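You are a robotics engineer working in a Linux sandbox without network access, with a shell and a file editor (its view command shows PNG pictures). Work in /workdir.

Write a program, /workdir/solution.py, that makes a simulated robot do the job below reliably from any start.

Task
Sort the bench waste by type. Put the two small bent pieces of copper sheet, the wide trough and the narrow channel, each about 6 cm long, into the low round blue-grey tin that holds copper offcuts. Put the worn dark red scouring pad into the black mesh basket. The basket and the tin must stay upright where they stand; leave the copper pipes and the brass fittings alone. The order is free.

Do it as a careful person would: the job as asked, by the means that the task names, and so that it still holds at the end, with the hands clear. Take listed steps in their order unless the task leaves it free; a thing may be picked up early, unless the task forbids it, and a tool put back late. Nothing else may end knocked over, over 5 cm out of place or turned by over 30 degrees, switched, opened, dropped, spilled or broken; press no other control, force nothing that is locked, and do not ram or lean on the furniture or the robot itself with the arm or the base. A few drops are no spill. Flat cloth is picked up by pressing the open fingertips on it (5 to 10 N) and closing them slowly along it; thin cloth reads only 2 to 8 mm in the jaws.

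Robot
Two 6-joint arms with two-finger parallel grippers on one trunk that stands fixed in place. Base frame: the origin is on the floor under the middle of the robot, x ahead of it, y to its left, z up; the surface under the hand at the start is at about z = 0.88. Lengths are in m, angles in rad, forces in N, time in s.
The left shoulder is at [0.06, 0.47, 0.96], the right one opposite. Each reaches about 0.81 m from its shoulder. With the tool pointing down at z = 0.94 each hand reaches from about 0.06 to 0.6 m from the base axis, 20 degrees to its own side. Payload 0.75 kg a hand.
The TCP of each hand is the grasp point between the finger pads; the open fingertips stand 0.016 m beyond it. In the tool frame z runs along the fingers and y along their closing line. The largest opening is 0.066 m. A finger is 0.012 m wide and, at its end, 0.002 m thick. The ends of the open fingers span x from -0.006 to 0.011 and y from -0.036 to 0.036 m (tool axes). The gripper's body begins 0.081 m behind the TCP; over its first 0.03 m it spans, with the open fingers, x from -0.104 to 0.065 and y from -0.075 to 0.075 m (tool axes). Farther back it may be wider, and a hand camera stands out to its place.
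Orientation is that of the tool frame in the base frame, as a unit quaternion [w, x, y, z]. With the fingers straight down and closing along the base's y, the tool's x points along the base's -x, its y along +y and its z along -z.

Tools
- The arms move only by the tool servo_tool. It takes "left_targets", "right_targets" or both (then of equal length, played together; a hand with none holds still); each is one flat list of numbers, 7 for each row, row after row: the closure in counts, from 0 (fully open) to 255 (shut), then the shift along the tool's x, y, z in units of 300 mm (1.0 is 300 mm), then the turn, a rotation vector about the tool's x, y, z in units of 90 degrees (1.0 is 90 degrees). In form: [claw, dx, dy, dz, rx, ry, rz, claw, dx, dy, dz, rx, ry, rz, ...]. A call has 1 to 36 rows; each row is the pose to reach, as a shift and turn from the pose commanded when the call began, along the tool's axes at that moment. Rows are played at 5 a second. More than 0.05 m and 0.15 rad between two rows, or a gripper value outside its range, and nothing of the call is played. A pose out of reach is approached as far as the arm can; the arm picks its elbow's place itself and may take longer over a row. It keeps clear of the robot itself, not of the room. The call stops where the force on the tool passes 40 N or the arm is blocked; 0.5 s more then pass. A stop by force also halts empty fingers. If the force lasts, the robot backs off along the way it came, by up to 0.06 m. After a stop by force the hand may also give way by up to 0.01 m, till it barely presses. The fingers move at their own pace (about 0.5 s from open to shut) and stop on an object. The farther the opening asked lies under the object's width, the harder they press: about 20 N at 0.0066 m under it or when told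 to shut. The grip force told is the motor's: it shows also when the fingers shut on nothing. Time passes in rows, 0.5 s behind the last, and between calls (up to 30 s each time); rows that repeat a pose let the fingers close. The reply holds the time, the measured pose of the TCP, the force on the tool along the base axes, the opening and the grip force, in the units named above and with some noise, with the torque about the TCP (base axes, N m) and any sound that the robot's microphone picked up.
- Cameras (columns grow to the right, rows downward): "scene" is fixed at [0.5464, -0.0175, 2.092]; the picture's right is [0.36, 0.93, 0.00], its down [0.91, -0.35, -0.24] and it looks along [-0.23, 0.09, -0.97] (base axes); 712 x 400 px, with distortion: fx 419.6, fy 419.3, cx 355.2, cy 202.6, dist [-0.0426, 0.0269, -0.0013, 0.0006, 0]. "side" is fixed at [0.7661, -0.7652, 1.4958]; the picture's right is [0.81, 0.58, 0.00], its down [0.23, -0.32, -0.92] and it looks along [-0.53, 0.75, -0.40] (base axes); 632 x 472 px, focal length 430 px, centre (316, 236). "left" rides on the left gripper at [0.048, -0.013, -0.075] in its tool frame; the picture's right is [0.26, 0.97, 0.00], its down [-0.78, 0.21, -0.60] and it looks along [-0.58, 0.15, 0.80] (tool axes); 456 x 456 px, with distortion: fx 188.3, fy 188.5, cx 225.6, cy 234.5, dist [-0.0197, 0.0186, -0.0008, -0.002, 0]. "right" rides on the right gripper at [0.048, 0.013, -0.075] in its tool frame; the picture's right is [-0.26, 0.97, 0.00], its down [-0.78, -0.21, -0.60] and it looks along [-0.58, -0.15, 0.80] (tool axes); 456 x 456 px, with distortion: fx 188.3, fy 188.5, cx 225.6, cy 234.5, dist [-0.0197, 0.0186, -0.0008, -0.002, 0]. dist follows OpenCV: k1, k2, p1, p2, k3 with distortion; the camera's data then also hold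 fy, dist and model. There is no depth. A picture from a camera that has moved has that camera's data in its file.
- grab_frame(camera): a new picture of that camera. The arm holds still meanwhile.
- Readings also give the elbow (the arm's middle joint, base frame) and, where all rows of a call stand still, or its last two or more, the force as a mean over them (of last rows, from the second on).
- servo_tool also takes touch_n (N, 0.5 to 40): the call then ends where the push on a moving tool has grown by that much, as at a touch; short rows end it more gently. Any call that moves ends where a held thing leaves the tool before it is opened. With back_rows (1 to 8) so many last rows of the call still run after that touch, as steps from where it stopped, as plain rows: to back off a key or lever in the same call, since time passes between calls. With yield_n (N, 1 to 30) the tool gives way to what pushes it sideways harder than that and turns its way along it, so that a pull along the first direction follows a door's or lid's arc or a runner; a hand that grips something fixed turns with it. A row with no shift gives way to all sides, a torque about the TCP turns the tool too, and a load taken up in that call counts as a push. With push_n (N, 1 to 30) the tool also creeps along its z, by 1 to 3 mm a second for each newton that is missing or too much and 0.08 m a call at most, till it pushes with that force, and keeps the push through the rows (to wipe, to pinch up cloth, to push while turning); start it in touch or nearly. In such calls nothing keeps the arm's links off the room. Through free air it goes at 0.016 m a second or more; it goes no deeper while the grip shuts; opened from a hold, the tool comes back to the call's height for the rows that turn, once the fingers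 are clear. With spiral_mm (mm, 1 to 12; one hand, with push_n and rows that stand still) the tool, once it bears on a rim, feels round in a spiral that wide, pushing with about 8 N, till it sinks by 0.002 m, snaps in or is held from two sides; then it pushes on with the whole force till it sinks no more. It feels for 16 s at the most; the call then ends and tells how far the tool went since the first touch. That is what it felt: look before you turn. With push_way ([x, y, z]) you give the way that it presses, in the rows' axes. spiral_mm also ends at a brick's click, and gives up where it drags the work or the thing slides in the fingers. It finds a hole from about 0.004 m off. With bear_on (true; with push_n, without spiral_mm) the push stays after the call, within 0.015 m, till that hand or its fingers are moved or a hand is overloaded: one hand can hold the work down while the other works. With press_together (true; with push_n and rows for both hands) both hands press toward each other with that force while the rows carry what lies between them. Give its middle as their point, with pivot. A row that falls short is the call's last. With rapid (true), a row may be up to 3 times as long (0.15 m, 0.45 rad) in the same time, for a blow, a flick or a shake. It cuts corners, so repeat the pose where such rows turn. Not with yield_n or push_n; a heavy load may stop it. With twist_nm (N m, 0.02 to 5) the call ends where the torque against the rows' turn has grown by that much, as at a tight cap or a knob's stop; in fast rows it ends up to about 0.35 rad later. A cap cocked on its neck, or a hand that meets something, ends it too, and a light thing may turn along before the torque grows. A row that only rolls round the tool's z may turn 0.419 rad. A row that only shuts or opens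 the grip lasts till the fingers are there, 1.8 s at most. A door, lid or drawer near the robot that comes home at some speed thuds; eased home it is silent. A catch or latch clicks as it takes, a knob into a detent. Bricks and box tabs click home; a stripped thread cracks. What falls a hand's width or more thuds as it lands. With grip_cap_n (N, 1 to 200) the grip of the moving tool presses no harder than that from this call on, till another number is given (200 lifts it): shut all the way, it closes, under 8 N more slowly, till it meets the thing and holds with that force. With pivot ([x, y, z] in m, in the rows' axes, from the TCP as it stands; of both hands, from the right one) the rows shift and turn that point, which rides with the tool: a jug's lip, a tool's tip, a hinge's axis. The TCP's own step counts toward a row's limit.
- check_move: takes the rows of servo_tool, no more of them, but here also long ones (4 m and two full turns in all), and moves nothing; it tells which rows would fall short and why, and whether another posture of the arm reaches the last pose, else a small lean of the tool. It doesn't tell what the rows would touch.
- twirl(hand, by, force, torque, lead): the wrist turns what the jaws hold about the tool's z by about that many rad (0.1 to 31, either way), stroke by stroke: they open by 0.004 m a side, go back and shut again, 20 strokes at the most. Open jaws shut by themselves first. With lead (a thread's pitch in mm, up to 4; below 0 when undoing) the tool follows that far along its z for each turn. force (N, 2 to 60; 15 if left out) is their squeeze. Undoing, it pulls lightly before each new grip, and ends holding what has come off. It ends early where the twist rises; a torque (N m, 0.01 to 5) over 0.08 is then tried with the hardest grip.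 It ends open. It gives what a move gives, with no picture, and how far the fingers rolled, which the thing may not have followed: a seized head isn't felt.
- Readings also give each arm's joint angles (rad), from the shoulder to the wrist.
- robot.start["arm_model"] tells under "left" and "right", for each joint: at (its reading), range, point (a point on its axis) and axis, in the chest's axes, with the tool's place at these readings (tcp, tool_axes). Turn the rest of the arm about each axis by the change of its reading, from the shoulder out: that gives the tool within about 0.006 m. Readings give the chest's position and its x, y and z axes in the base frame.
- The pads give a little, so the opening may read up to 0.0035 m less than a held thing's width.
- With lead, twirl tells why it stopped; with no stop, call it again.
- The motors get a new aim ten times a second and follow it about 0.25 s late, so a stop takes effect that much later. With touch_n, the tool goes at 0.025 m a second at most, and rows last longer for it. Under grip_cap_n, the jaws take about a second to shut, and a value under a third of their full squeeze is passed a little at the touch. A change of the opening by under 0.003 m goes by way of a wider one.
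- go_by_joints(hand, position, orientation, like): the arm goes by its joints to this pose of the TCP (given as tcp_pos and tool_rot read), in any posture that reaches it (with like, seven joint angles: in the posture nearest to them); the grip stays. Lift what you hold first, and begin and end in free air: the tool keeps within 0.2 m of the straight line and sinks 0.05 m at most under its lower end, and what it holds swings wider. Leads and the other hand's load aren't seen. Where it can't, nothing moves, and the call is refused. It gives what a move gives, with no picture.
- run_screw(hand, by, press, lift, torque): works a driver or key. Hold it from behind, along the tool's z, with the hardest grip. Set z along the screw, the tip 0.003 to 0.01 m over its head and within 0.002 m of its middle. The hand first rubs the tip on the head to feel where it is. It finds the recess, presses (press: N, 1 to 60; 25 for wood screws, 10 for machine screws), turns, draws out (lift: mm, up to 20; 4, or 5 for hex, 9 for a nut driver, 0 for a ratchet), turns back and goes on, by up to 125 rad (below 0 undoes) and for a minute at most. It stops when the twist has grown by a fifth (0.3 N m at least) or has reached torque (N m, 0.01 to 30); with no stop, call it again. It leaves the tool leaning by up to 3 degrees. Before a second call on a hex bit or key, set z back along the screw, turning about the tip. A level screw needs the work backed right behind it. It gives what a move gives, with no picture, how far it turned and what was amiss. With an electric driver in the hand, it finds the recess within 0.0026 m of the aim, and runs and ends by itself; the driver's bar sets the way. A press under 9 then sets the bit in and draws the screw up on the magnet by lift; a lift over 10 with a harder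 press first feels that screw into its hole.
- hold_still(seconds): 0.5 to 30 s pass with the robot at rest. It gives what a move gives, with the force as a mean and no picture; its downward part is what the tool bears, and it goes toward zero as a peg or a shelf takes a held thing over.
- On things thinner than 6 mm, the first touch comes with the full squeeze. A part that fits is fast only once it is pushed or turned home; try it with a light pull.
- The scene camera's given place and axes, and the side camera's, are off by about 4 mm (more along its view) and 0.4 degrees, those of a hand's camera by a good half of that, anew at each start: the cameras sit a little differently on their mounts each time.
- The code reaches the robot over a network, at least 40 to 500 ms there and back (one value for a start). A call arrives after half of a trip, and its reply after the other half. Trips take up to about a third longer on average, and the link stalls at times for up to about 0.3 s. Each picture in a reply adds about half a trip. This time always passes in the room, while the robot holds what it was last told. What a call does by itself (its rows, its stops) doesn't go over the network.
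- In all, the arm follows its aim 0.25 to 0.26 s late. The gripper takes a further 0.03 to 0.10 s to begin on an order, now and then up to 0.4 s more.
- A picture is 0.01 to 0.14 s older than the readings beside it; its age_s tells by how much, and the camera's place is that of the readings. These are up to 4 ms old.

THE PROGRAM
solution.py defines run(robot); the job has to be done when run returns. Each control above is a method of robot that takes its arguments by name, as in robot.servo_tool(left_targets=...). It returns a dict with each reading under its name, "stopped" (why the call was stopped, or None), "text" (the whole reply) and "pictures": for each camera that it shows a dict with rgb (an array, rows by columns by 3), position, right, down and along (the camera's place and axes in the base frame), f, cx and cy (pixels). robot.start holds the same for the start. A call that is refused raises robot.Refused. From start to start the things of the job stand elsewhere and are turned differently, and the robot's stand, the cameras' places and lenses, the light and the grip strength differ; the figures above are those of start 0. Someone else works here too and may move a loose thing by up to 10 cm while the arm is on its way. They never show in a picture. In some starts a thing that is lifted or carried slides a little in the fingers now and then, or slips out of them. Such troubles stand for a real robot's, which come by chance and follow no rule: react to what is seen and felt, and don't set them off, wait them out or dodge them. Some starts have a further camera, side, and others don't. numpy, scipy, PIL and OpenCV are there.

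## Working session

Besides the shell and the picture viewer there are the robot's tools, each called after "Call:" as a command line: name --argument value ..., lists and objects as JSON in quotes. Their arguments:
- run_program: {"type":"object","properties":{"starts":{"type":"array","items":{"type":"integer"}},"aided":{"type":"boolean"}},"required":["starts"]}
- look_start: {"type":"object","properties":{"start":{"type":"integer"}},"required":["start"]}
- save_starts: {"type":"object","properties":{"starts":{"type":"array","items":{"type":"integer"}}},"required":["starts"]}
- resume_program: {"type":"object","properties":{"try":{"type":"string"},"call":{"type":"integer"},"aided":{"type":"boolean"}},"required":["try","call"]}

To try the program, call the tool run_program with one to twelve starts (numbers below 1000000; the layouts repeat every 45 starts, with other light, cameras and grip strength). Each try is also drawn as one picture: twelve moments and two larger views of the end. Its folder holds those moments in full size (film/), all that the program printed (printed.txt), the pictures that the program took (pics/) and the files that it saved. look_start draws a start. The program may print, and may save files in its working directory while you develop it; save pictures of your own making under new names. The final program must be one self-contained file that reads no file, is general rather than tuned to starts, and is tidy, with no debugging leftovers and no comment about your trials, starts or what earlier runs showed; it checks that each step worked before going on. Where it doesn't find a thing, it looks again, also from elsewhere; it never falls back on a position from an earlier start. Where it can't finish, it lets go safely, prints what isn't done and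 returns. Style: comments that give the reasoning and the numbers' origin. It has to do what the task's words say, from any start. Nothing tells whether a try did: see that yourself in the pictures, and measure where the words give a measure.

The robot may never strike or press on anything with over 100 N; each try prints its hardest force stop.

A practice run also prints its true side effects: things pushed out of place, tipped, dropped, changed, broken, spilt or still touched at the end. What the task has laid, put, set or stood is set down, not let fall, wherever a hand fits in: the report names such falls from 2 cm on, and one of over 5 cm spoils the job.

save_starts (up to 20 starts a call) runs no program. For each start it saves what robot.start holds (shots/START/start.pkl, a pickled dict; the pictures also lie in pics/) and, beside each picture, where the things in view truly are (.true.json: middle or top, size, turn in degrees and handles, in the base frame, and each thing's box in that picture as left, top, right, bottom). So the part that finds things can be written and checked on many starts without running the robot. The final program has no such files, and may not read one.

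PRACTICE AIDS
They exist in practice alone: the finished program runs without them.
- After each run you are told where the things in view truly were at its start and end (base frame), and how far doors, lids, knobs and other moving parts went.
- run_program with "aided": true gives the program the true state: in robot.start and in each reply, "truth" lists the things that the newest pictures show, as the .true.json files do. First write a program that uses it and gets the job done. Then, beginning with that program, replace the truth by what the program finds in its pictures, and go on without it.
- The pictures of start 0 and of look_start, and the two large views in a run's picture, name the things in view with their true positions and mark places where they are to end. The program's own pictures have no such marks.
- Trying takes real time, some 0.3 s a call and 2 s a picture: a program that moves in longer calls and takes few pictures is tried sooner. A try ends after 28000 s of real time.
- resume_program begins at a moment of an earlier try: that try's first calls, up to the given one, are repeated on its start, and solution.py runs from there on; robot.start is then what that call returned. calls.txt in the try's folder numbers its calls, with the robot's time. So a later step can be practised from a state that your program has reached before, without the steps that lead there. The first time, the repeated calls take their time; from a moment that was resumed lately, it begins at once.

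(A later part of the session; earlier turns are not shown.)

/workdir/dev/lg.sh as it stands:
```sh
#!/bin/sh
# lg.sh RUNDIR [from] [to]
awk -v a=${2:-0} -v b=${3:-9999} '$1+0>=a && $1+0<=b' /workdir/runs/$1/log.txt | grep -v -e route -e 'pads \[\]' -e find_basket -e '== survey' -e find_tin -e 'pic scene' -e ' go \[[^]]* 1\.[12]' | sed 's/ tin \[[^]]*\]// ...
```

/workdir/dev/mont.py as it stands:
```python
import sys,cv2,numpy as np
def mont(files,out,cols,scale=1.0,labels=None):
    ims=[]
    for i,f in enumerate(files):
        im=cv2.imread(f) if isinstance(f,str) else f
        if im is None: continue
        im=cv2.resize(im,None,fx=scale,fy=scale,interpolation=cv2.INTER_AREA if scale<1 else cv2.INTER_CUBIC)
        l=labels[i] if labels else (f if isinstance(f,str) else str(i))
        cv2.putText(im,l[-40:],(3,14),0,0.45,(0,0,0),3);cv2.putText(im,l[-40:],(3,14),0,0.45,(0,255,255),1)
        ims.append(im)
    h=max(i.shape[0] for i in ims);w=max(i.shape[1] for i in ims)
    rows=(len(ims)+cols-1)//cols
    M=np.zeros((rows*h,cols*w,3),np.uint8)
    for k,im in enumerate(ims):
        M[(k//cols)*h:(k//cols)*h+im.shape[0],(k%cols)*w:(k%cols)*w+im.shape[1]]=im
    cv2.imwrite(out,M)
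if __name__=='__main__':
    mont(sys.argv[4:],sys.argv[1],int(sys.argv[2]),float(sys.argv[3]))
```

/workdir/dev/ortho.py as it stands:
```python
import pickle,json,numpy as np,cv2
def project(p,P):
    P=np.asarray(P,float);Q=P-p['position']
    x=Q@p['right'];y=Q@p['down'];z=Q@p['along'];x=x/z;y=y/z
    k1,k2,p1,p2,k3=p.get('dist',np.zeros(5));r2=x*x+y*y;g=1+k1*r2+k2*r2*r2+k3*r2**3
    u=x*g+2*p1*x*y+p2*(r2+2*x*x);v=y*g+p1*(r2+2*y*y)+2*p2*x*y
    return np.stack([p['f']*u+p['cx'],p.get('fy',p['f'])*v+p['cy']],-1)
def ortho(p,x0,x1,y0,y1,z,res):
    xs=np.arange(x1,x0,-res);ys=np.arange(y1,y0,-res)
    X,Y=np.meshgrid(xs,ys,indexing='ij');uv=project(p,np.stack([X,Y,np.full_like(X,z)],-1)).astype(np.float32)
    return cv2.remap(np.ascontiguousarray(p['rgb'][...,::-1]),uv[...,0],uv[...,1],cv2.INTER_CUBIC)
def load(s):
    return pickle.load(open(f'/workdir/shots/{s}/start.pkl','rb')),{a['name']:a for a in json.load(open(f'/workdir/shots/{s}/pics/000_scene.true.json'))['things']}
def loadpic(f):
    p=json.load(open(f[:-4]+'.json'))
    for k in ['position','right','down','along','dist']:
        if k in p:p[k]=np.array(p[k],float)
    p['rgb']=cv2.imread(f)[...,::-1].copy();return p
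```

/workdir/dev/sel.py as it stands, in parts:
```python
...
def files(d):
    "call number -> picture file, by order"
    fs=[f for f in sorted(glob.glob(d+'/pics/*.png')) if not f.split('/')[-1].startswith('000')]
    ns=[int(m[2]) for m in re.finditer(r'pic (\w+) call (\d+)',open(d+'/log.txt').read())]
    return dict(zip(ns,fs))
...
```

```bash
cd /workdir; ls runs/024_start17; sh dev/lg.sh 024_start17 | head -150
```

```text
calls.txt
film
film.png
log.txt
pics
printed.txt
solution.py
 6.3 pieces [trough(0.5150 -0.0125 a140 s0.85), channel(0.4975 -0.1500 a80 s0.80)] 1.2s
 6.3 pads [pad(0.4000 -0.1275 a95 s0.82)] 
 6.3 plan_grip Touch(left c0.40 tilt50 hd-7 d0.572 gap0.066) 
 6.3 plan_slide Touch(right c0.25 tilt0 hd-30 d0.505 gap0.035 by [-0.025 0.001]) 2.8s
 6.3 == slide pad(0.4000 -0.1275 a95 s0.82) Touch(right c0.25 tilt0 hd-30 d0.505 gap0.035 by [-0.025 0.001])
 16.9 r go [ 0.404 -0.123 0.978] err [1. 2. 1.] F [-13. -14. -5.] g 0.0451 
 16.9 pic right call 5 trough [0.502, -0.011, 0.884] channel [0.483, -0.148, 0.884]
 16.9 pads [pad(0.3940 -0.1290 a98 s0.90)] 
 16.9 plan_slide Touch(right c0.25 tilt0 hd-29 d0.500 gap0.035 by [-0.025 0.001]) 2.9s
 22.6 r go [ 0.391 -0.129 0.901] err [-4. -1. -4.] F [0. 0. 5.] g 0.0352 
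 32.0 r land [ 0.389 -0.129 0.882] low 0.880 900.8 896.0 893.0 889.5 886.6 884.9 883.6 882.6 882.3 882.2 F [-3. -4. 11.]
 35.2 r go [ 0.372 -0.128 0.884] err [8. 2. 1.] F [18. 15. 9.] g 0.0349 press
 36.9 r go [ 0.369 -0.122 0.933] err [ -7. 1. -18.] F [ 9. 9. -3.] g 0.0349 
 41.9 pieces [trough(0.5150 -0.0125 a140 s0.85), channel(0.4975 -0.1500 a80 s0.80)] 
 41.9 pads [pad(0.3775 -0.1250 a115 s0.83)] 
 41.9 plan_grip Touch(left c0.02 tilt45 hd-65 d0.506 gap0.066) 
 41.9 == carry pad(0.3775 -0.1250 a115 s0.83) Touch(left c0.02 tilt45 hd-65 d0.506 gap0.066)
 48.0 l go [0.423 0.469 1.347] err [-2. -5. 6.] F [ -8. -0. -12.] g 0.0661 
 51.5 l go [0.424 0.184 1.323] err [ 2. 4. -1.] F [ -9. 6. -10.] g 0.0661 
 59.1 l go [ 0.325 -0.066 0.967] err [-4. 1. -5.] F [ 0. -1. 5.] g 0.0661 
 59.1 pic left call 28 trough [0.502, -0.011, 0.884] channel [0.483, -0.148, 0.884]
 59.1 pads [pad(0.3670 -0.1265 a117 s0.87)] 
 59.1 plan_grip Touch(left c0.02 tilt45 hd-63 d0.503 gap0.066) 
 61.0 l go [ 0.341 -0.117 0.919] err [ 0. 0. -1.] F [-1. 3. 5.] g 0.0661 
 61.0 pic left call 30 trough [0.502, -0.011, 0.884] channel [0.483, -0.148, 0.884]
 61.0 near_corner pad(0.3683 -0.1293 a117 s0.87) 
 61.0 plan_grip Touch(left c0.02 tilt45 hd-63 d0.505 gap0.066) 
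 63.0 l go [ 0.342 -0.12 0.9 ] err [ 1. -2. 3.] F [-7. 16. 2.] g 0.0661 
 71.3 l land [ 0.343 -0.122 0.888] low 0.872 900.1 895.5 893.6 891.7 890.1 889.0 888.3 887.8 887.8 F [-0. 3. 6.]
 85.9 l jaws [ 0.364 -0.115 0.89 ] F [-1. -3. 12.] g 0.0083 12.1
 88.2 l go [ 0.369 -0.113 0.975] err [ 4. 5. -17.] F [ 8. -12. -5.] g 0.0064 
 88.2 == put_in_basket
 88.2 plan_descent arr(18, 6) 
 96.7 l go [ 0.376 -0.003 1.354] err [ 2. -3. -8.] F [ 11. -16. 13.] g 0.0064 
100.2 l go [0.414 0.204 1.323] err [-1. -0. -2.] F [ 10. -11. 13.] g 0.0064 
103.9 l go [0.426 0.199 1.306] err [-1. 2. 6.] F [-12. 6. -16.] g 0.006 
111.3 l go [0.422 0.202 0.993] err [ 2. -1. -2.] F [ 2. -2. 6.] g 0.006 
113.2 l jaws [0.421 0.203 0.992] F [-4. 3. -3.] g 0.0251 0.1
117.8 l go [0.427 0.201 1.303] err [-1. 4. 3.] F [-10. 9. -16.] g 0.0251 
123.6 pieces [trough(0.5150 -0.0125 a140 s0.85), channel(0.4975 -0.1500 a80 s0.80)] 1.2s
123.6 pads [pad(0.3875 0.2175 a163 s0.83)] 
123.6 plan_grip Touch(left c0.52 tilt45 hd-107 d0.362 gap0.066) 
123.6 plan_slide Touch(none) 
123.6 == carry pad(0.3875 0.2175 a163 s0.83) Touch(left c0.52 tilt45 hd-107 d0.362 gap0.066)
133.3 STOP call 61 stopped in row 5 (left hand): the force on the tool passed its limit at 40 N (the readings are from after the stop)
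133.3 l go [0.413 0.32 1.027] err [20. 31. 57.] F [-3. -0. -4.] g 0.0658 
145.8 l go [0.394 0.291 0.975] err [1. 2. 5.] F [0. 1. 7.] g 0.0658 
145.8 pic left call 65 trough [0.502, -0.011, 0.884] channel [0.483, -0.148, 0.884]
145.8 pads [pad(0.3680 0.1500 a178 s0.70)] 
145.8 plan_grip Touch(left c0.52 tilt45 hd-92 d0.393 gap0.066) 
148.1 l go [0.422 0.209 0.973] err [ 1. -2. 2.] F [-12. 8. -1.] g 0.0658 
148.1 pic left call 67 trough [0.523, -0.043, 0.884] channel [0.483, -0.148, 0.884]
148.1 pads [pad(0.4250 0.0750 a177 s0.67)] 
148.1 plan_grip Touch(left c0.52 tilt45 hd-93 d0.420 gap0.066) 
150.1 l go [0.408 0.139 0.97 ] err [ 2. 2. -1.] F [-12. 10. -1.] g 0.0657 
150.1 pic left call 69 trough [0.552, -0.087, 0.884] channel [0.483, -0.148, 0.884]
150.1 pads [pad(0.4385 0.0150 a8 s0.68)] 
150.1 plan_grip Touch(left c0.08 tilt38 hd-82 d0.467 gap0.066) 
152.1 l go [0.402 0.052 0.97 ] err [-1. -0. -0.] F [-12. 13. -1.] g 0.0657 
152.1 pic left call 71 trough [0.591, -0.138, 0.884] channel [0.491, -0.177, 0.884]
152.1 pads [pad(0.4640 -0.0555 a24 s0.70)] 
152.1 plan_grip Touch(left c0.02 tilt45 hd-66 d0.507 gap0.066) 
154.1 l go [ 0.408 -0.017 0.972] err [-4. -1. 0.] F [-12. 16. -1.] g 0.0657 
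154.1 pic left call 73 trough [0.629, -0.169, 0.884] channel [0.5, -0.199, 0.884]
154.1 pads [pad(0.4970 -0.0990 a35 s0.72)] 
154.1 plan_grip Touch(left c0.09 tilt50 hd-55 d0.551 gap0.066) 
156.1 l go [ 0.428 -0.065 0.973] err [-1. -1. 1.] F [-14. 20. -4.] g 0.0658 
156.1 pic left call 75 trough [0.659, -0.197, 0.884] channel [0.504, -0.208, 0.884]
156.1 pads [pad(0.5315 -0.1260 a45 s0.72)] 
156.1 plan_grip Touch(left c2.12 tilt50 hd-45 d0.601 gap0.066) 
156.1 PRINT Looking again: the pad lies out of reach.
166.1 pieces [channel(0.5200 -0.2100 a0 s0.66), channel(0.6750 -0.2000 a140 s0.60)] 
166.1 plan_grip Touch(right c0.46 tilt35 hd-160 d0.422 gap0.057) 
166.1 plan_slide Touch(right c0.43 tilt50 hd4 d0.400 gap0.003 by [-0.15 0.125]) 2.2s
166.1 == slide channel(0.5200 -0.2100 a0 s0.66) Touch(right c0.43 tilt50 hd4 d0.400 gap0.003 by [-0.15 0.125])
176.2 r go [ 0.477 -0.212 0.975] err [1. 1. 1.] F [2. 1. 7.] g 0.045 
176.2 pic right call 84 trough [0.661, -0.197, 0.884] channel [0.504, -0.208, 0.884]
176.2 pieces [channel(0.5110 -0.2055 a0 s0.96), channel(0.5335 -0.1890 a70 s0.23)] 1.2s
176.2 plan_slide Touch(right c0.42 tilt50 hd5 d0.395 gap0.003 by [-0.15 0.125]) 2.6s
182.4 r go [ 0.529 -0.213 0.917] err [-2. -2. -3.] F [3. 2. 6.] g 0.045 
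182.4 pic right call 86 trough [0.661, -0.197, 0.884] channel [0.504, -0.208, 0.884]
182.4 pieces [channel(0.5065 -0.1995 a175 s0.92), channel(0.5320 -0.1860 a55 s0.29)] 1.5s
182.4 plan_slide Touch(right c0.46 tilt50 hd6 d0.395 gap0.003 by [-0.15 0.15]) 5.1s
191.0 r go [ 0.528 -0.206 0.899] err [2. 0. 2.] F [-12. -10. 2.] g 0.0043 
195.3 r land [ 0.529 -0.205 0.894] low 0.873 899.2 895.1 894.4 894.0 894.4 F [-4. -5. 3.]
204.2 r go [ 0.388 -0.055 0.889] err [10. -2. -6.] F [ -2. -18. 6.] g 0.0043 press
205.7 r go [ 0.383 -0.046 0.943] err [-7. 5. -6.] F [ -0. -0. -10.] g 0.0041 
210.0 r go [ 0.422 -0.338 1.086] err [-1. 3. -1.] F [ 1. 1. -10.] g 0.0299 
213.2 pieces [channel(0.5175 -0.2075 a10 s0.66), channel(0.6750 -0.2000 a140 s0.60)] 
213.2 plan_grip Touch(right c0.38 tilt35 hd-160 d0.421 gap0.054) 
213.2 plan_slide Touch(right c0.52 tilt43 hd55 d0.420 gap0.003 by [-0.125 0.1 ]) 4.0s
213.2 == carry channel(0.5175 -0.2075 a10 s0.66) Touch(right c0.38 tilt35 hd-160 d0.421 gap0.054)
226.4 r go [ 0.531 -0.393 1.076] err [0. 1. 1.] F [ 2. -0. 7.] g 0.054 
230.4 r go [ 0.527 -0.204 0.967] err [-0. -1. -4.] F [3. 1. 8.] g 0.054 
230.4 pic right call 103 trough [0.661, -0.197, 0.884] channel [0.502, -0.206, 0.884]
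230.4 pieces [channel(0.5010 -0.2090 a0 s0.95), channel(0.5220 -0.1925 a70 s0.23)] 
230.4 plan_grip Touch(right c0.19 tilt35 hd-170 d0.414 gap0.054) 
233.3 r go [ 0.508 -0.206 0.919] err [-2. -0. -1.] F [ 3. -0. 5.] g 0.054 
233.3 pic right call 105 trough [0.661, -0.197, 0.884] channel [0.502, -0.206, 0.884]
233.3 pieces [channel(0.4995 -0.2045 a0 s0.95), channel(0.5220 -0.1880 a70 s0.21)] 1.2s
233.3 plan_grip Touch(right c0.24 tilt35 hd-170 d0.416 gap0.054) 
236.5 r go [ 0.508 -0.202 0.899] err [1. 1. 2.] F [-13. -11. -0.] g 0.054 
243.8 r land [ 0.508 -0.201 0.886] low 0.871 898.9 894.8 892.2 888.0 886.1 886.0 885.8 885.9 F [-8. -8. 5.]
246.5 r jaws [ 0.51 -0.202 0.887] F [-3. -4. 5.] g 0.0143 30.2
248.0 STOP call 115 stopped in row 4 (right hand): the held thing left the tool
248.0 r go [ 0.511 -0.199 0.913] err [ -3. -1. -43.] F [-9. -6. 0.] g 0.0 
248.0 PRINT Carrying the channel: stopped in row 4 (right hand): the held thing left the tool
249.4 r go [ 0.513 -0.198 0.956] err [-0. 0. -1.] F [ 8. 5. -5.] g 0.0 
249.4 pic right call 117 trough [0.661, -0.197, 0.884] channel [0.503, -0.2, 0.884]
249.4 in_hand [False, -0.020] 
249.4 PRINT Looking again: the channel is not in the hand.
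254.3 r go [ 0.52 -0.411 1.072] err [-0. -1. -1.] F [ 1. -0. -10.] g 0.0302 
261.2 pieces [channel(0.5175 -0.2000 a10 s0.68), channel(0.6750 -0.2000 a140 s0.60)] 1.2s
261.2 plan_grip Touch(right c0.59 tilt35 hd-140 d0.425 gap0.062) 
261.2 plan_slide Touch(right c0.59 tilt50 hd81 d0.461 gap0.003 by [-0.15 0.075]) 11.2s
261.2 == slide channel(0.5175 -0.2000 a10 s0.68) Touch(right c0.59 tilt50 hd81 d0.461 gap0.003 by [-0.15 0.075])
282.0 r go [ 0.532 -0.268 0.968] err [-2. -0. -4.] F [-3. -2. 5.] g 0.045 
282.0 pic right call 126 trough [0.661, -0.197, 0.884] channel [0.503, -0.2, 0.884]
282.0 pieces [channel(0.4965 -0.2135 a15 s0.89), trough(0.4860 -0.2000 a125 s0.25)] 1.4s
282.0 plan_slide Touch(right c0.40 tilt43 hd80 d0.448 gap0.003 by [-0.1 0.025]) 11.1s
296.7 r go [ 0.508 -0.21 0.915] err [-5. -1. -4.] F [ 3. -1. 4.] g 0.045 
296.7 pic right call 128 trough [0.661, -0.197, 0.884] channel [0.503, -0.2, 0.884]
296.7 pieces [channel(0.4965 -0.2090 a20 s0.88), trough(0.5010 -0.2240 a125 s0.26)] 
296.7 plan_slide Touch(right c0.41 tilt43 hd81 d0.449 gap0.003 by [-0.1 0.025]) 15.0s
314.6 r go [ 0.511 -0.204 0.898] err [1. 2. 1.] F [-17. -6. 1.] g 0.0042 
324.0 r land [ 0.51 -0.204 0.878] low 0.872 897.9 894.0 890.5 886.6 883.6 880.3 878.4 878.4 878.2 878.3 F [-14. -6. 5.]
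329.7 r go [ 0.428 -0.181 0.879] err [17. -3. 0.] F [21. -1. 7.] g 0.0049 press
331.3 r go [ 0.42 -0.172 0.927] err [-15. 7. -22.] F [16. 7. -3.] g 0.004 
334.8 r go [ 0.452 -0.293 1.042] err [ 2. 1. -1.] F [ 1. 0. -10.] g 0.03 
341.4 pieces [channel(0.5075 -0.1875 a0 s0.71), channel(0.6750 -0.2000 a140 s0.60)] 
341.4 plan_grip Touch(right c0.91 tilt35 hd-140 d0.422 gap0.066) 
341.4 plan_slide Touch(right c0.59 tilt50 hd57 d0.405 gap0.003 by [-0.125 0.1 ]) 13.7s
341.4 == slide channel(0.5075 -0.1875 a0 s0.71) Touch(right c0.59 tilt50 hd57 d0.405 gap0.003 by [-0.125 0.1 ])
363.4 r go [ 0.494 -0.245 0.972] err [-3. 0. -1.] F [4. 1. 7.] g 0.0449 
363.4 pic right call 150 trough [0.661, -0.197, 0.884] channel [0.491, -0.186, 0.884]
363.4 pieces [channel(0.4850 -0.1920 a0 s0.90), channel(0.4910 -0.2085 a60 s0.24)] 1.6s
363.4 plan_slide Touch(right c0.31 tilt50 hd58 d0.388 gap0.003 by [-0.1 0.025]) 15.5s
383.4 r go [ 0.505 -0.188 0.919] err [ 1. -1. -1.] F [ 4. -0. 7.] g 0.0449 
383.4 pic right call 153 trough [0.661, -0.197, 0.884] channel [0.491, -0.186, 0.884]
383.4 pieces [channel(0.4820 -0.1905 a5 s0.89), channel(0.4895 -0.2055 a70 s0.25)] 1.2s
383.4 plan_slide Touch(right c0.31 tilt50 hd59 d0.388 gap0.003 by [-0.075 0. ]) 11.1s
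397.8 r go [ 0.5 -0.182 0.898] err [0. 2. 0.] F [-1. -0. 4.] g 0.0041 
404.1 r land [ 0.499 -0.181 0.887] low 0.873 898.1 894.2 889.8 887.4 887.2 887.3 887.2 F [ 0. -2. 6.]
409.7 r go [ 0.437 -0.179 0.887] err [13. 2. 1.] F [17. 4. 8.] g 0.0031 press
411.4 r go [ 0.434 -0.178 0.923] err [ -7. -1. -27.] F [14. 6. -6.] g 0.0039 
415.3 r go [ 0.456 -0.253 1.077] err [-3. 2. -4.] F [ -1. 2. -10.] g 0.0297 
423.1 pieces [channel(0.4600 -0.1850 a170 s0.80), trough(0.6750 -0.2000 a140 s0.60)] 1.7s
423.1 plan_grip Touch(right c0.11 tilt35 hd-190 d0.427 gap0.051) 
423.1 == carry channel(0.4600 -0.1850 a170 s0.80) Touch(right c0.11 tilt35 hd-190 d0.427 gap0.051)
432.5 r go [ 0.494 -0.382 1.068] err [ 0. 1. -1.] F [2. 0. 7.] g 0.0509 
```

```bash
cd /workdir; cat dev/src/b_vision.py dev/src/z_debug.py
```

```text
# ---------------------------------------------------------------------------------- seeing

def project(picture, points):
    """Pixel columns and rows of points; -1 for those far outside the field of view."""
    ray = points - np.asarray(picture["position"])
    depth = np.maximum(ray @ picture["along"], 1e-6)
    x, y = ray @ picture["right"] / depth, ray @ picture["down"] / depth
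    k1, k2, p1, p2, k3 = picture.get("dist", np.zeros(5))
    r2 = np.minimum(x * x + y * y, 3.0)  # beyond 60 degrees the lens model is void
    gain = 1 + k1 * r2 + k2 * r2 ** 2 + k3 * r2 ** 3
    u = x * gain + 2 * p1 * x * y + p2 * (r2 + 2 * x * x)
    v = y * gain + 2 * p2 * x * y + p1 * (r2 + 2 * y * y)
    column = np.where(r2 < 3.0, picture["f"] * u + picture["cx"], -1)
    row = np.where(r2 < 3.0, picture.get("fy", picture["f"]) * v + picture["cy"], -1)
    return column.astype(np.float32), row.astype(np.float32)


def tints(rgb):
    """Warmth (log red/blue), redness (log red/green) and brightness.

    Ratios hardly change with the light; the 8 counts added calm the grain in dark places.
    """
    log = np.log(rgb.astype(np.float32) + 8)
    return log[..., 0] - log[..., 2], log[..., 0] - log[..., 1], rgb.max(-1).astype(np.float32)


class View:
    """A picture redrawn to scale on a plane, with maps (0 to 1) of what each cell looks like.

    With the colour cast taken out, the blue bench has a warmth of -0.2 (in a sheen) to -0.7,
    grey has 0 and copper 0.2 to 0.45. Copper's redness is under 0.35, the pad's over 0.6.
    """

    def __init__(self, picture, middle, half, step, axes=np.eye(3)):
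        self.step = step
        u, v = self.cells(half)
        self.points = middle + u[..., None] * axes[:, 0] + v[..., None] * axes[:, 1]
        image = np.ascontiguousarray(picture["rgb"])
        column, row = project(picture, self.points)
        self.seen = ((column >= 0) & (column <= image.shape[1] - 1)
                     & (row >= 0) & (row <= image.shape[0] - 1))
        warmth, redness, self.light = tints(cv2.remap(image, column, row, cv2.INTER_LINEAR))

        # The robot is dark grey and shows in every picture, which gives the cast.
        all_warmth, all_redness, all_light = tints(image[::3, ::3])
        grey = (abs(all_warmth) < 0.2) & (abs(all_redness) < 0.13) & (all_light < 125)
        if grey.any():
            warmth -= np.median(all_warmth[grey])
            redness -= np.median(all_redness[grey])

        # The sheen varies over the bench, so each cell is compared with the blue around it.
        blue = self.seen & (warmth < -0.15)
        weight = self.blur(blue, 0.04) + 0.01
        bench_warmth = (self.blur(warmth * blue, 0.04) - 0.004) / weight
        shade = self.light * weight / (self.blur(self.light * blue, 0.04) + 1.5)
        self.foreign = np.where(self.seen, np.maximum(ramp(1 - warmth / bench_warmth, 0.25, 0.7),
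                                                      1 - ramp(shade, 0.25, 0.4)), 1.0)
        self.red = ramp(redness, 0.35, 0.55) * self.seen
        self.warm = (ramp(warmth, 0.0, 0.14) * ramp(redness, 0.02, 0.1) * ramp(self.light, 25, 45)
                     * self.seen)
        self.copper = self.warm * ramp(shade, 0.45, 0.75) * (1 - ramp(redness, 0.42, 0.55))
        self.dark = (self.foreign * (1 - ramp(warmth, 0.1, 0.2)) * (1 - ramp(shade, 0.7, 0.9))
                     * self.seen)

    def cells(self, half):
        rows, columns = np.ceil(np.broadcast_to(half, 2) / self.step)
        return np.mgrid[-rows:rows + 1, -columns:columns + 1] * self.step

    def blur(self, values, sigma):
        return cv2.GaussianBlur(values.astype(np.float32), (0, 0), sigma / self.step)

    @staticmethod
    def mean(values, stencil):
        """The mean of the values under the stencil, for every place of the stencil."""
        padded = np.pad(values.astype(np.float32), len(stencil) // 2, "edge")
        return cv2.matchTemplate(padded, np.float32(stencil / stencil.sum()), cv2.TM_CCORR)

    def fit(self, inside, outside, depth, a, b):
        """How well a shape is filled with `inside` while a 1 cm band round it lacks `outside`.

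        depth is the distance beyond its outline; a and b tell its four sides apart. The worst
        side counts extra, so that the end of a handle or a plate's corner does not pass.
        """
        band = (depth > 0.002) & (depth < 0.012)
        sides = [self.mean(outside, band & side) for side in (a > abs(b), -a > abs(b),
                                                              b > abs(a), -b > abs(a))]
        filled = self.mean(inside, ramp(-depth, -self.step / 2, self.step / 2))
        return filled - 0.6 * np.mean(sides, 0) - 0.4 * np.max(sides, 0)

    def discs(self, inside, outside, radius):
        u, v = self.cells(radius + 0.012)
        return self.fit(inside, outside, np.hypot(u, v) - radius, u, v)

    def rectangles(self, inside, outside, name, angles):
        """For every cell, the best score of that thing's outline and the angle it has then."""
        length, width = SIZES[name][:2]
        u, v = self.cells(np.hypot(length, width) / 2 + 0.017)
        scores = []
        for angle in angles:
            a, b = u * np.cos(angle) + v * np.sin(angle), v * np.cos(angle) - u * np.sin(angle)
            depth = np.maximum(abs(a) - length / 2, abs(b) - width / 2)
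            scores.append(self.fit(inside, outside, depth, a / length, b / width))
        return np.max(scores, 0), angles[np.argmax(scores, 0)]

    def peak(self, score, allowed=True):
        """The best cell; the blur finds the middle of a flat top."""
        smooth = np.where(allowed, self.blur(score, 0.002), -np.inf)
        return np.unravel_index(np.argmax(smooth), smooth.shape)

    def on_bench(self, cell):
        return np.append(self.points[cell][:2], BENCH)

    def pieces(self, allowed, outside):
        """The two best matches of a copper piece, the better one first."""
        inside = np.minimum(self.foreign * self.seen, 2 * self.blur(self.copper, 0.003))
        angles = np.radians(np.arange(0, 180, 10 if self.step > 0.002 else 5))
        fits = {name: self.rectangles(inside, outside, name, angles) for name in PIECES}
        things = []
        for _ in PIECES:
            matches = []
            for name, (score, angle) in fits.items():
                cell = self.peak(score, allowed)
                matches.append(Thing(name, self.on_bench(cell), angle[cell], score[cell]))
            things.append(max(matches, key=lambda thing: thing.score))
            allowed = allowed & (things[-1].beyond(self.points) > 0.008)
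        return things

    def pads(self, allowed):
        """The red patch most like the pad in size and squareness, in a list of one or none."""
        things = []
        for outline in cv2.findContours(np.uint8(self.blur(self.red, 0.002) > 0.6),
                                        cv2.RETR_EXTERNAL, cv2.CHAIN_APPROX_SIMPLE)[0]:
            box = cv2.boxPoints(cv2.minAreaRect(outline))[:, ::-1]  # as rows and columns
            cell = tuple(np.clip(np.rint(box.mean(0)).astype(int), 0, np.array(allowed.shape) - 1))
            short, long = sorted(np.diff(box[:3], axis=0) * self.step, key=np.linalg.norm)
            size = np.linalg.norm([long, short], axis=1) + self.step
            if allowed[cell] and size[1] > 0.03:
                filled = cv2.contourArea(outline) * self.step ** 2 / size.prod()
                score = filled * (1 - 0.6 * abs(np.log(size / SIZES["pad"][:2])).sum())
                things.append(Thing("pad", self.on_bench(cell), np.arctan2(long[1], long[0]), score))
        return sorted(things, key=lambda thing: thing.score)[-1:]


def whole_bench(picture, height):
    """All that the two arms can reach, in cells about as fine as the overhead camera's pixels."""
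    return View(picture, np.array([0.48, 0.05, height]), (0.36, 0.7), 0.0025)


def find_basket(picture, last=None):
    """The mesh is hard to see, but the basket's floor and foot band make a dark disc.

    Given its last place, the basket is taken to be there still unless another fits clearly better.
    """
    view = (whole_bench(picture, BENCH + 0.017) if last is None
            else View(picture, last + 0.017 * UP, 0.24, 0.003))
    score = view.discs(view.dark, view.foreign, BASKET_FOOT + 0.003)
    if last is None:
        cell = view.peak(score)
    else:
        cell = view.peak(score, apart(view.points, last) < 0.125)
        if score[cell] < max(score[apart(view.points, last) < 0.012].max() + 0.08, 0.25):
            return last, score[cell]
    return view.on_bench(cell), score[cell]


def find_tin(picture):
    """From afar the tin is a grey disc with some copper in it."""
    view = whole_bench(picture, TIN_TOP)
    offcuts = view.mean(view.copper, np.hypot(*view.cells(TIN_RADIUS)) < 0.8 * TIN_RADIUS)
    score = view.discs(view.foreign * (1 - view.red) * view.seen, view.foreign, TIN_RADIUS)
    score -= 0.3 * (1 - ramp(offcuts, 0.0, 0.05))
    cell = view.peak(score)
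    return view.on_bench(cell), score[cell]


def tin_below(picture, tin, tip):
    """From the hand over it, the tin is a grey disc with a dark inner wall on the blue bench.

    The fingers fill the picture below their tips; that part and all copper are left out.
    """
    view = View(picture, tin + (TIN_TOP - BENCH) * UP, 0.16, 0.0015)
    clear = ((project(picture, view.points)[1] < project(picture, tip)[1])
             * view.seen * (1 - view.copper))
    depth = np.hypot(*view.cells(TIN_RADIUS + 0.01)) - TIN_RADIUS

    def share(values, stencil):
        return view.mean(values * clear, stencil) / np.maximum(view.mean(clear, stencil), 0.4)

    score = (share(view.dark, abs(depth + 0.006) < 0.003) + share(view.foreign, depth < 0)
             + share(2 - view.dark - view.foreign, abs(depth - 0.006) < 0.004)) / 2 - 1
    cell = view.peak(score)
    return view.on_bench(cell), score[cell]


def near_corner(picture, pad, near):
    """The pad, shifted so that its corner by that point lies just where the picture has it.

    From low down its far parts are too foreshortened to fit the whole outline.
    """
    inward = level(pad.angle + np.array([0, np.pi / 2]))
    inward *= np.sign(inward @ (pad.centre - near))[:, None]
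    corner = pad.centre - np.array(SIZES["pad"][:2]) / 2 @ inward
    view = View(picture, corner, 0.06, 0.001)
    cells = (view.points[view.blur(view.red, 0.001) > 0.4] - corner) @ inward.T
    cells = cells[cells.max(1) < 0.035]
    if len(cells) < 300:  # a quarter of what the corner fills
        raise Setback("the pad's corner is not where it was")
    return replace(pad, centre=pad.centre + (np.percentile(cells, 2, axis=0) - 0.001) @ inward)


def in_hand(picture, tip, tool):
    """Whether copper or red shows at the fingertips, and how far to their side its middle is."""
    view = View(picture, tip, 0.03, 0.001, tool)
    x, y = view.cells(0.03)
    across = view.warm * (abs(x - 0.004) < 0.008)
    # A held thing fills a tenth or more of this disc, most of which the fingers hide.
    return view.warm[np.hypot(x, y) < 0.011].mean() > 0.04, (across * y).sum() / (across.sum() + 1)




# ---- DEV ONLY
import time as _time, builtins as _b, functools as _ft, traceback as _tb
_log = open('log.txt', 'w')
_T = {'t': 0, 'n': 0, 'truth': {}}
def _say(*a): _b.print('%5.1f' % _T['t'], *a, file=_log, flush=True)
def print(*a): _say('PRINT', *a); _b.print(*a)
np.set_printoptions(precision=3, suppress=True, linewidth=200)
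def _short(x):
    if isinstance(x, Thing): return '%s(%.4f %.4f a%.0f s%.2f)' % (x.name, x.centre[0], x.centre[1], np.degrees(x.angle), x.score)
    if isinstance(x, Touch):
        if x.q is None or np.isnan(x.q).any(): return 'Touch(none)'
        e, w, t, f, R = links(x.hand, x.q)
        return 'Touch(%s c%.2f tilt%.0f hd%.0f d%.3f gap%.3f q%s%s)' % (x.hand, x.cost, np.degrees(np.arccos(-R[2, 2])), np.degrees(np.arctan2(R[1,1],R[0,1]))-90, np.linalg.norm(w - SHOULDERS[x.hand]), x.gap, x.q.round(2), '' if x.way is None else ' by %s' % (tool_pose(x.hand, x.way[-1])[0] - t)[:2])
    if isinstance(x, (list, tuple)): return '[' + ', '.join(_short(i) for i in x) + ']'
    if isinstance(x, np.ndarray): return str(x.round(4)) if x.size <= 6 else 'arr%s' % (x.shape,)
    if isinstance(x, (float, np.floating)): return '%.3f' % x
    return str(x)[:40]
def _wrap(f, name):
    @_ft.wraps(f)
    def g(*a, **k):
        t = _time.process_time(); r = f(*a, **k); t = _time.process_time() - t
        _say('  ' + name, _short(r), '%.1fs' % t if t > 1 else ''); return r
    return g
for _n in ['find_basket', 'find_tin', 'near_corner', 'in_hand', 'tin_below', 'plan_grip', 'plan_slide', 'plan_descent']:
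    globals()[_n] = _wrap(globals()[_n], _n)
View.pads = _wrap(View.pads, 'pads'); View.pieces = _wrap(View.pieces, 'pieces')
_pr = plan_route
def plan_route(*a):
    r = _pr(*a)
    if len(r) > 1: _say('  route', _short(r))
    return r
def _enter(cls, n):
    f = getattr(cls, n)
    def g(*a, **k): _say('==', n, *[_short(x) for x in a[1:] if isinstance(x, (Thing, Touch))]); return f(*a, **k)
    setattr(cls, n, g)
for _n in ['survey', 'slide', 'carry', 'put_in_tin', 'put_in_basket']: _enter(Job, _n)
_follow = Arm.follow
def _f(s, knots, **k):
    _T['quiet'] = True
    try: _follow(s, knots, **k)
    finally:
        _T['quiet'] = False
        p, R = tool_pose(s.hand, np.array(knots[-1])); o = _T['o']
        _say(s.hand[0], 'go', s.tip, 'err', ((s.tip - p - R @ TIP) * 1000).round(), 'dq', ((s.q - knots[-1]) * 1000).round(), 'F', np.round(o[s.hand + '_ft_force']), 'g', s.gap, 'press' if k.get('press') else '')
Arm.follow = _f
_land = Arm.land
def _l(s, low):
    _T['quiet'] = True; _T['zs'] = [round(s.tip[2] * 1000, 1)]
    try: _land(s, low)
    finally: _T['quiet'] = False; _say(s.hand[0], 'land', s.tip, 'low %.3f' % low, *_T['zs'], 'F', np.round(_T['o'][s.hand + '_ft_force']))
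Arm.land = _l
_eu = Arm.ease_up
def _e(s, h):
    _T['quiet'] = True; _T['zs'] = [round(s.tip[2] * 1000, 1)]
    try: _eu(s, h)
    finally: _T['quiet'] = False; _say(s.hand[0], 'ease', *_T['zs'])
Arm.ease_up = _e
class _Spy:
    def __init__(s, r): s.r = r; s.start = r.start; s.Refused = r.Refused
    def hold_still(s, **k):
        o = s.r.hold_still(**k); _T['t'] = o['time_s']; _T['n'] += 1; return o
    def grab_frame(s, camera):
        o = s.r.grab_frame(camera=camera); _T['n'] += 1
        tr = ['%s %s' % (t['name'].split()[-1], t['centre']) for t in o.get('truth', []) if t['name'].split()[-1] in ('trough', 'channel', 'pad', 'tin', 'basket')]
        _say('  pic', camera, 'call', _T['n'], *tr); return o
    def servo_tool(s, **k):
        try: o = s.r.servo_tool(**k)
        except s.Refused as e: _say('REFUSED', e); raise
        _T['t'] = o['time_s']; _T['o'] = o; _T['n'] += 1; h = 'left' if 'left_targets' in k else 'right'
        tip = np.array(o[h + '_tcp_pos']) + Rotation.from_quat(np.roll(o[h + '_tool_rot'], -1)).as_matrix() @ TIP
        _T.setdefault('zs', []).append(round(tip[2] * 1000, 1))
        if not _T.get('quiet'): _say(h[0], 'jaws', tip, 'F', np.round(o[h + '_ft_force']), 'g', o[h + '_finger_gap'], o[h + '_grip_force'])
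        if o['stopped']: _say('STOP call', _T['n'], o['stopped'])
        for l in o['text'].split('\n'):
            if 'reach' in l or 'sound' in l or 'hear' in l: _say('TEXT', l[:200])
        return o
_run = run
def run(robot):
    t = _time.time()
    try: _run(_Spy(robot))
    except Exception: _say(_tb.format_exc()); raise
    _say('real %.0f cpu %.0f' % (_time.time() - t, _time.process_time()))
```

```bash
cd /workdir; grep -n -e 'find_basket' -e 'pic scene' -e route runs/024_start17/log.txt | head -40; ls runs/024_start17/pics | head -40; cat dev/at.py
```

```text
4:  6.3   pic scene call 3 trough [0.502, -0.011, 0.884] tin [0.288, -0.369, 0.903] channel [0.483, -0.148, 0.884] pad [0.386, -0.126, 0.886] basket [0.413, 0.195, 1.025]
5:  6.3   find_basket [[0.427 0.198 0.88 ], 0.522] 
22: 41.9   pic scene call 19 trough [0.502, -0.011, 0.884] tin [0.288, -0.369, 0.903] channel [0.483, -0.148, 0.884] pad [0.365, -0.124, 0.886] basket [0.413, 0.195, 1.025]
23: 41.9   find_basket [[0.427 0.198 0.88 ], 0.523] 
29: 41.9   route [[ 0.479 -0.43   1.312 -0.471  1.279  0.411], [-1.195  0.034  1.257 -0.714  0.69   1.06 ], [-1.103  0.426  1.359 -0.015  0.703  0.033]]
30: 41.9   pic scene call 20 trough [0.502, -0.011, 0.884] tin [0.288, -0.369, 0.903] channel [0.483, -0.148, 0.884] pad [0.365, -0.124, 0.886] basket [0.413, 0.195, 1.025]
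31: 41.9   find_basket [[0.427 0.198 0.88 ], 0.516] 
33: 48.0   pic scene call 22 trough [0.502, -0.011, 0.884] tin [0.288, -0.369, 0.903] channel [0.483, -0.148, 0.884] pad [0.365, -0.124, 0.886] basket [0.413, 0.195, 1.025]
34: 48.0   find_basket [[0.427 0.198 0.88 ], 0.526] 
36: 51.5   pic scene call 24 trough [0.502, -0.011, 0.884] tin [0.288, -0.369, 0.903] channel [0.483, -0.148, 0.884] pad [0.365, -0.124, 0.886] basket [0.413, 0.195, 1.025]
37: 51.5   find_basket [[0.427 0.198 0.88 ], 0.515] 
39: 55.1   pic scene call 26 trough [0.502, -0.011, 0.884] tin [0.288, -0.369, 0.903] channel [0.483, -0.148, 0.884] pad [0.365, -0.124, 0.886] basket [0.413, 0.195, 1.025]
40: 55.1   find_basket [[0.427 0.198 0.88 ], 0.543] 
55: 88.2   route [[-1.031  0.179  0.999 -0.333  0.295 -0.27 ], [-0.78  -0.194  1.187  0.391  1.152  0.533], [-0.638 -0.1    1.103  0.     1.179 -0.   ]]
56: 88.2   pic scene call 42 trough [0.502, -0.011, 0.884] tin [0.288, -0.369, 0.903] channel [0.483, -0.148, 0.884] pad [0.383, -0.117, 0.955] basket [0.413, 0.195, 1.025]
57: 88.2   find_basket [[0.427 0.198 0.88 ], 0.586] 
59: 92.5   pic scene call 44 trough [0.502, -0.011, 0.884] tin [0.288, -0.369, 0.903] channel [0.483, -0.148, 0.884] pad [0.388, -0.116, 1.223] basket [0.413, 0.195, 1.025]
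60: 92.5   find_basket [[0.427 0.198 0.88 ], 0.539] 
62: 96.7   pic scene call 46 trough [0.502, -0.011, 0.884] tin [0.288, -0.369, 0.903] channel [0.483, -0.148, 0.884] pad [0.393, -0.015, 1.34] basket [0.413, 0.195, 1.025]
63: 96.7   find_basket [[0.427 0.198 0.88 ], 0.321] 
65:100.2   pic scene call 48 trough [0.502, -0.011, 0.884] tin [0.288, -0.369, 0.903] channel [0.483, -0.148, 0.884] pad [0.436, 0.207, 1.319] basket [0.413, 0.195, 1.025]
66:100.2   find_basket [[0.427 0.198 0.88 ], 0.213] 
68:103.9   pic scene call 50 trough [0.502, -0.011, 0.884] tin [0.288, -0.369, 0.903] channel [0.483, -0.148, 0.884] pad [0.443, 0.199, 1.288] basket [0.413, 0.195, 1.025]
69:103.9   find_basket [[0.427 0.198 0.88 ], 0.191] 
73:117.8   pic scene call 55 trough [0.502, -0.011, 0.884] tin [0.288, -0.369, 0.903] channel [0.483, -0.148, 0.884] pad [0.377, 0.216, 0.89] basket [0.413, 0.195, 1.025]
74:117.8   find_basket [[0.427 0.198 0.88 ], 0.151] 
76:120.8   pic scene call 57 trough [0.502, -0.011, 0.884] tin [0.288, -0.369, 0.903] channel [0.483, -0.148, 0.884] pad [0.377, 0.216, 0.89] basket [0.413, 0.195, 1.025]
77:120.8   find_basket [[0.427 0.198 0.88 ], 0.387] 
80:123.6   pic scene call 59 trough [0.502, -0.011, 0.884] tin [0.288, -0.369, 0.903] channel [0.483, -0.148, 0.884] pad [0.377, 0.216, 0.89] basket [0.413, 0.195, 1.025]
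81:123.6   find_basket [[ 0.667 -0.033  0.88 ], 0.344] 
115:156.1   route [[-0.569  0.127  1.395 -0.207  1.016  0.027], [ 0.168 -0.397  1.476  0.013  1.209  0.199], [ 0.45 -0.6   1.6   0.    1.55  0.  ]]
116:156.1   pic scene call 76 trough [0.659, -0.197, 0.884] tin [0.288, -0.369, 0.903] channel [0.504, -0.208, 0.884] pad [0.526, -0.122, 0.89] basket [0.562, -0.103, 1.025]
117:156.1   find_basket [[ 0.667 -0.033  0.88 ], 0.099] 
122:166.1   pic scene call 80 trough [0.661, -0.197, 0.884] tin [0.288, -0.369, 0.903] channel [0.504, -0.208, 0.884] pad [0.533, -0.074, 0.89] basket [0.578, -0.067, 1.025]
123:166.1   find_basket [[ 0.595 -0.068  0.88 ], 0.368] 
131:173.0   pic scene call 82 trough [0.661, -0.197, 0.884] tin [0.288, -0.369, 0.903] channel [0.504, -0.208, 0.884] pad [0.533, -0.074, 0.89] basket [0.578, -0.067, 1.025]
132:173.0   find_basket [[ 0.595 -0.068  0.88 ], 0.369] 
145:205.7   route [[ 0.752 -0.102  1.764 -0.804  1.247  0.944], [ 0.565 -0.221  1.752 -0.445  1.323  0.504], [-0.45 -0.6   1.6   0.    1.55  0.  ]]
146:205.7   pic scene call 95 trough [0.661, -0.197, 0.884] tin [0.288, -0.369, 0.903] channel [0.502, -0.206, 0.884] pad [0.533, -0.074, 0.89] basket [0.578, -0.067, 1.025]
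147:205.7   find_basket [[ 0.595 -0.068  0.88 ], 0.370] 
000_left.json
000_left.png
000_right.json
000_right.png
000_scene.json
000_scene.png
000_side.json
000_side.png
004_scene.json
004_scene.png
007_right.json
007_right.png
025_scene.json
025_scene.png
026_scene.json
026_scene.png
028_scene.json
028_scene.png
030_scene.json
030_scene.png
032_scene.json
032_scene.png
034_left.json
034_left.png
037_left.json
037_left.png
051_scene.json
051_scene.png
053_scene.json
053_scene.png
055_scene.json
055_scene.png
057_scene.json
057_scene.png
059_scene.json
059_scene.png
066_scene.json
066_scene.png
068_scene.json
068_scene.png
# at.py cols size run:call ...  -> montage of whole pictures
import sys,glob;sys.path.insert(0,'/workdir/dev')
import cv2
from sel import files;from mont import mont
ims=[];L=[];S=int(sys.argv[2])
for a in sys.argv[3:]:
    r,ns=a.split(':');F=files('/workdir/runs/'+r.replace('s','_start'))
    for n in ns.split(','):
        im=cv2.imread(F[int(n)]);ims.append(cv2.resize(im,(S,S*im.shape[0]//im.shape[1]),interpolation=cv2.INTER_AREA));L.append(r+':'+n)
mont(ims,'/workdir/view/a.png',int(sys.argv[1]),1,L)
```

View /workdir/runs/024_start17/film.png

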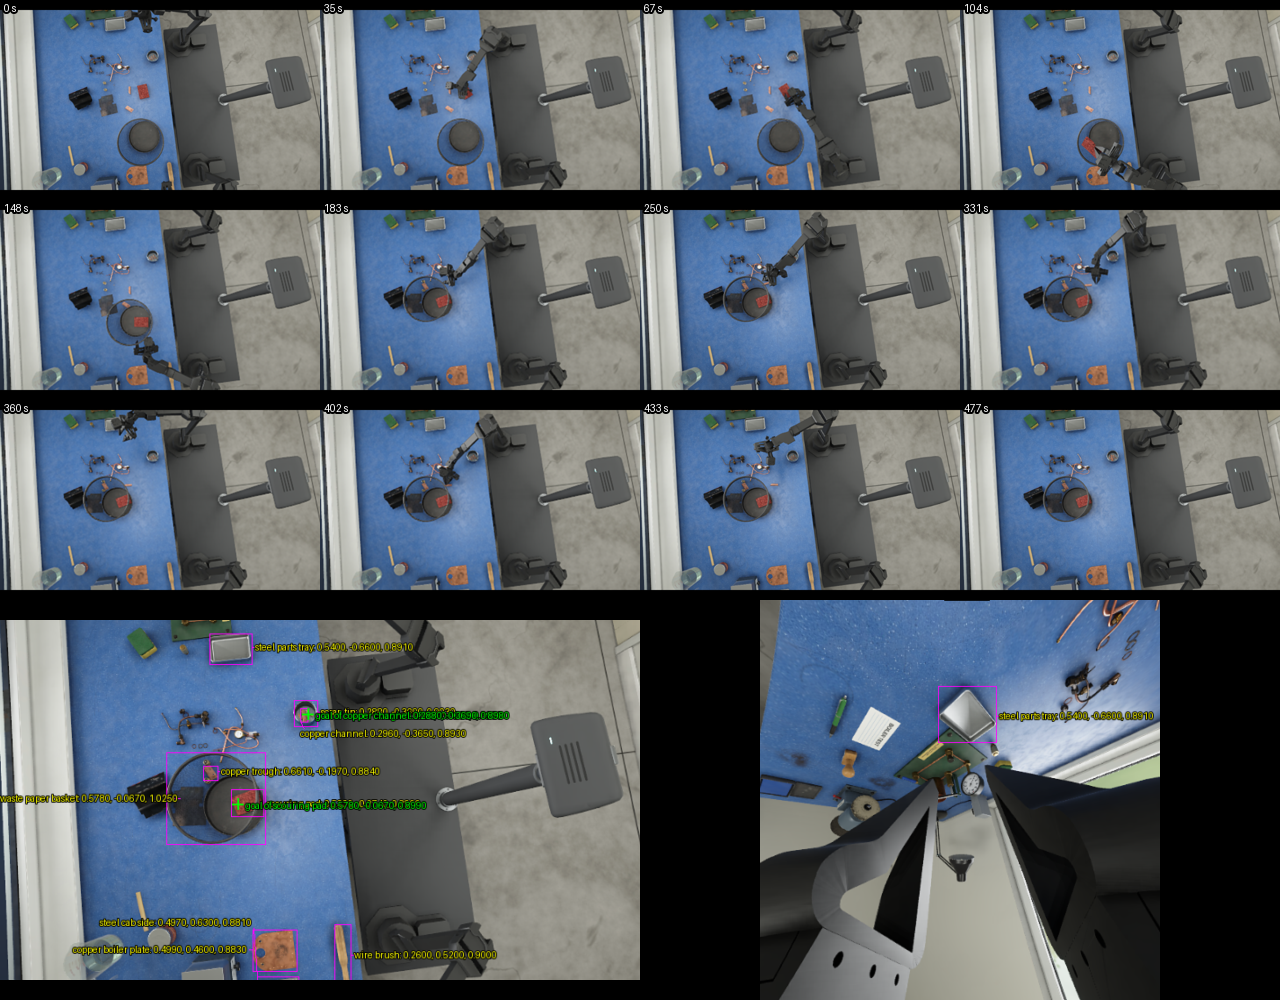

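```bash
cd /workdir; cat dev/sel.py; cat /tmp/smoke.py; cat dev/dv.py | head -40; python3 - <<'E'
import sys;sys.path.insert(0,'/workdir/dev')
from sel import files
import cv2,numpy as np
F=files('/workdir/runs/024_start17')
ims=[cv2.resize(cv2.imread(F[n])[120:400,130:450],None,fx=2,fy=2,interpolation=cv2.INTER_CUBIC) for n in (3,59)]
cv2.imwrite('view/a.png',np.hstack(ims))
E
```

```text
# montage of the pictures taken just before log lines matching a word
import sys,glob,re;sys.path.insert(0,'/workdir/dev')
import cv2,numpy as np
from mont import mont
def calls(d,word):
    out=[];last=None
    for l in open(d+'/log.txt'):
        m=re.search(r'pic (\w+) call (\d+)',l)
        if m:last=m
        elif word in l and last and (not out or out[-1][0]!=int(last[2])):out.append((int(last[2]),last[1],l))
    return out
def files(d):
    "call number -> picture file, by order"
    fs=[f for f in sorted(glob.glob(d+'/pics/*.png')) if not f.split('/')[-1].startswith('000')]
    ns=[int(m[2]) for m in re.finditer(r'pic (\w+) call (\d+)',open(d+'/log.txt').read())]
    return dict(zip(ns,fs))
if __name__=='__main__':
    ims=[];L=[];S=int(sys.argv[4])
    for d in sorted(glob.glob('/workdir/runs/'+sys.argv[1]+'*')):
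        F=files(d)
        for n,cam,l in calls(d,sys.argv[2]):
            if cam in('scene','side'):continue
            im=cv2.imread(F[n]);ims.append(cv2.resize(im[20:340,68:388],(S,S),interpolation=cv2.INTER_AREA));L.append(d.split('start')[-1]+':'+F[n].split('/')[-1][:3]+' '+re.findall(r'-?\d\.\d\d\d',l.split(sys.argv[2])[1]+'0.000')[-2 if 'tin' in sys.argv[2] else 0])
    mont(ims,'/workdir/view/a.png',int(sys.argv[3]),1,L)
exec(open('/workdir/dev/dv.py').read())
import pickle,time
for s in (2,9,13):
    st=pickle.load(open(f'/workdir/shots/{s}/start.pkl','rb'))
    class R: start=st
    j=Job(R);j.picture=lambda c:st['pictures'][c];j.survey();print(j.room.things,np.sum(j.other_copper));j.survey()
    for t in j.room.things:
        j.room.focus(t);t0=time.time();g=plan_grip(j.room,t);sl=plan_slide(j.room,t,list(SHOULDERS));print(t.name,t.score,g.cost,sl.cost,time.time()-t0)
    print(len(plan_descent(j.room,'left')),find_basket(st['pictures']['scene'],j.room.basket+[0.05,0.05,0]),j.room.basket)
import sys;sys.path.insert(0,'/workdir/dev')
from ortho import loadpic;from mont import mont
import glob
exec(open('/workdir/dev/main.py').read())
def pic(run,n): return loadpic(glob.glob(f'/workdir/runs/{run}*/pics/{n:03d}_*.png')[0])
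def show(p,v,maps):
    c,r=project(p,v.points);im=cv2.remap(np.ascontiguousarray(p['rgb'][...,::-1]),c,r,1)
    S=300/im.shape[0];f=lambda m:cv2.resize(np.ascontiguousarray(m[::-1,::-1]),None,fx=S,fy=S,interpolation=cv2.INTER_NEAREST)
    return [cv2.resize(np.ascontiguousarray(p['rgb'][...,::-1]),(300,300)),f(im)]+[f(np.repeat(np.uint8(255*np.clip(m,0,1))[...,None],3,2)) for m in maps]
```

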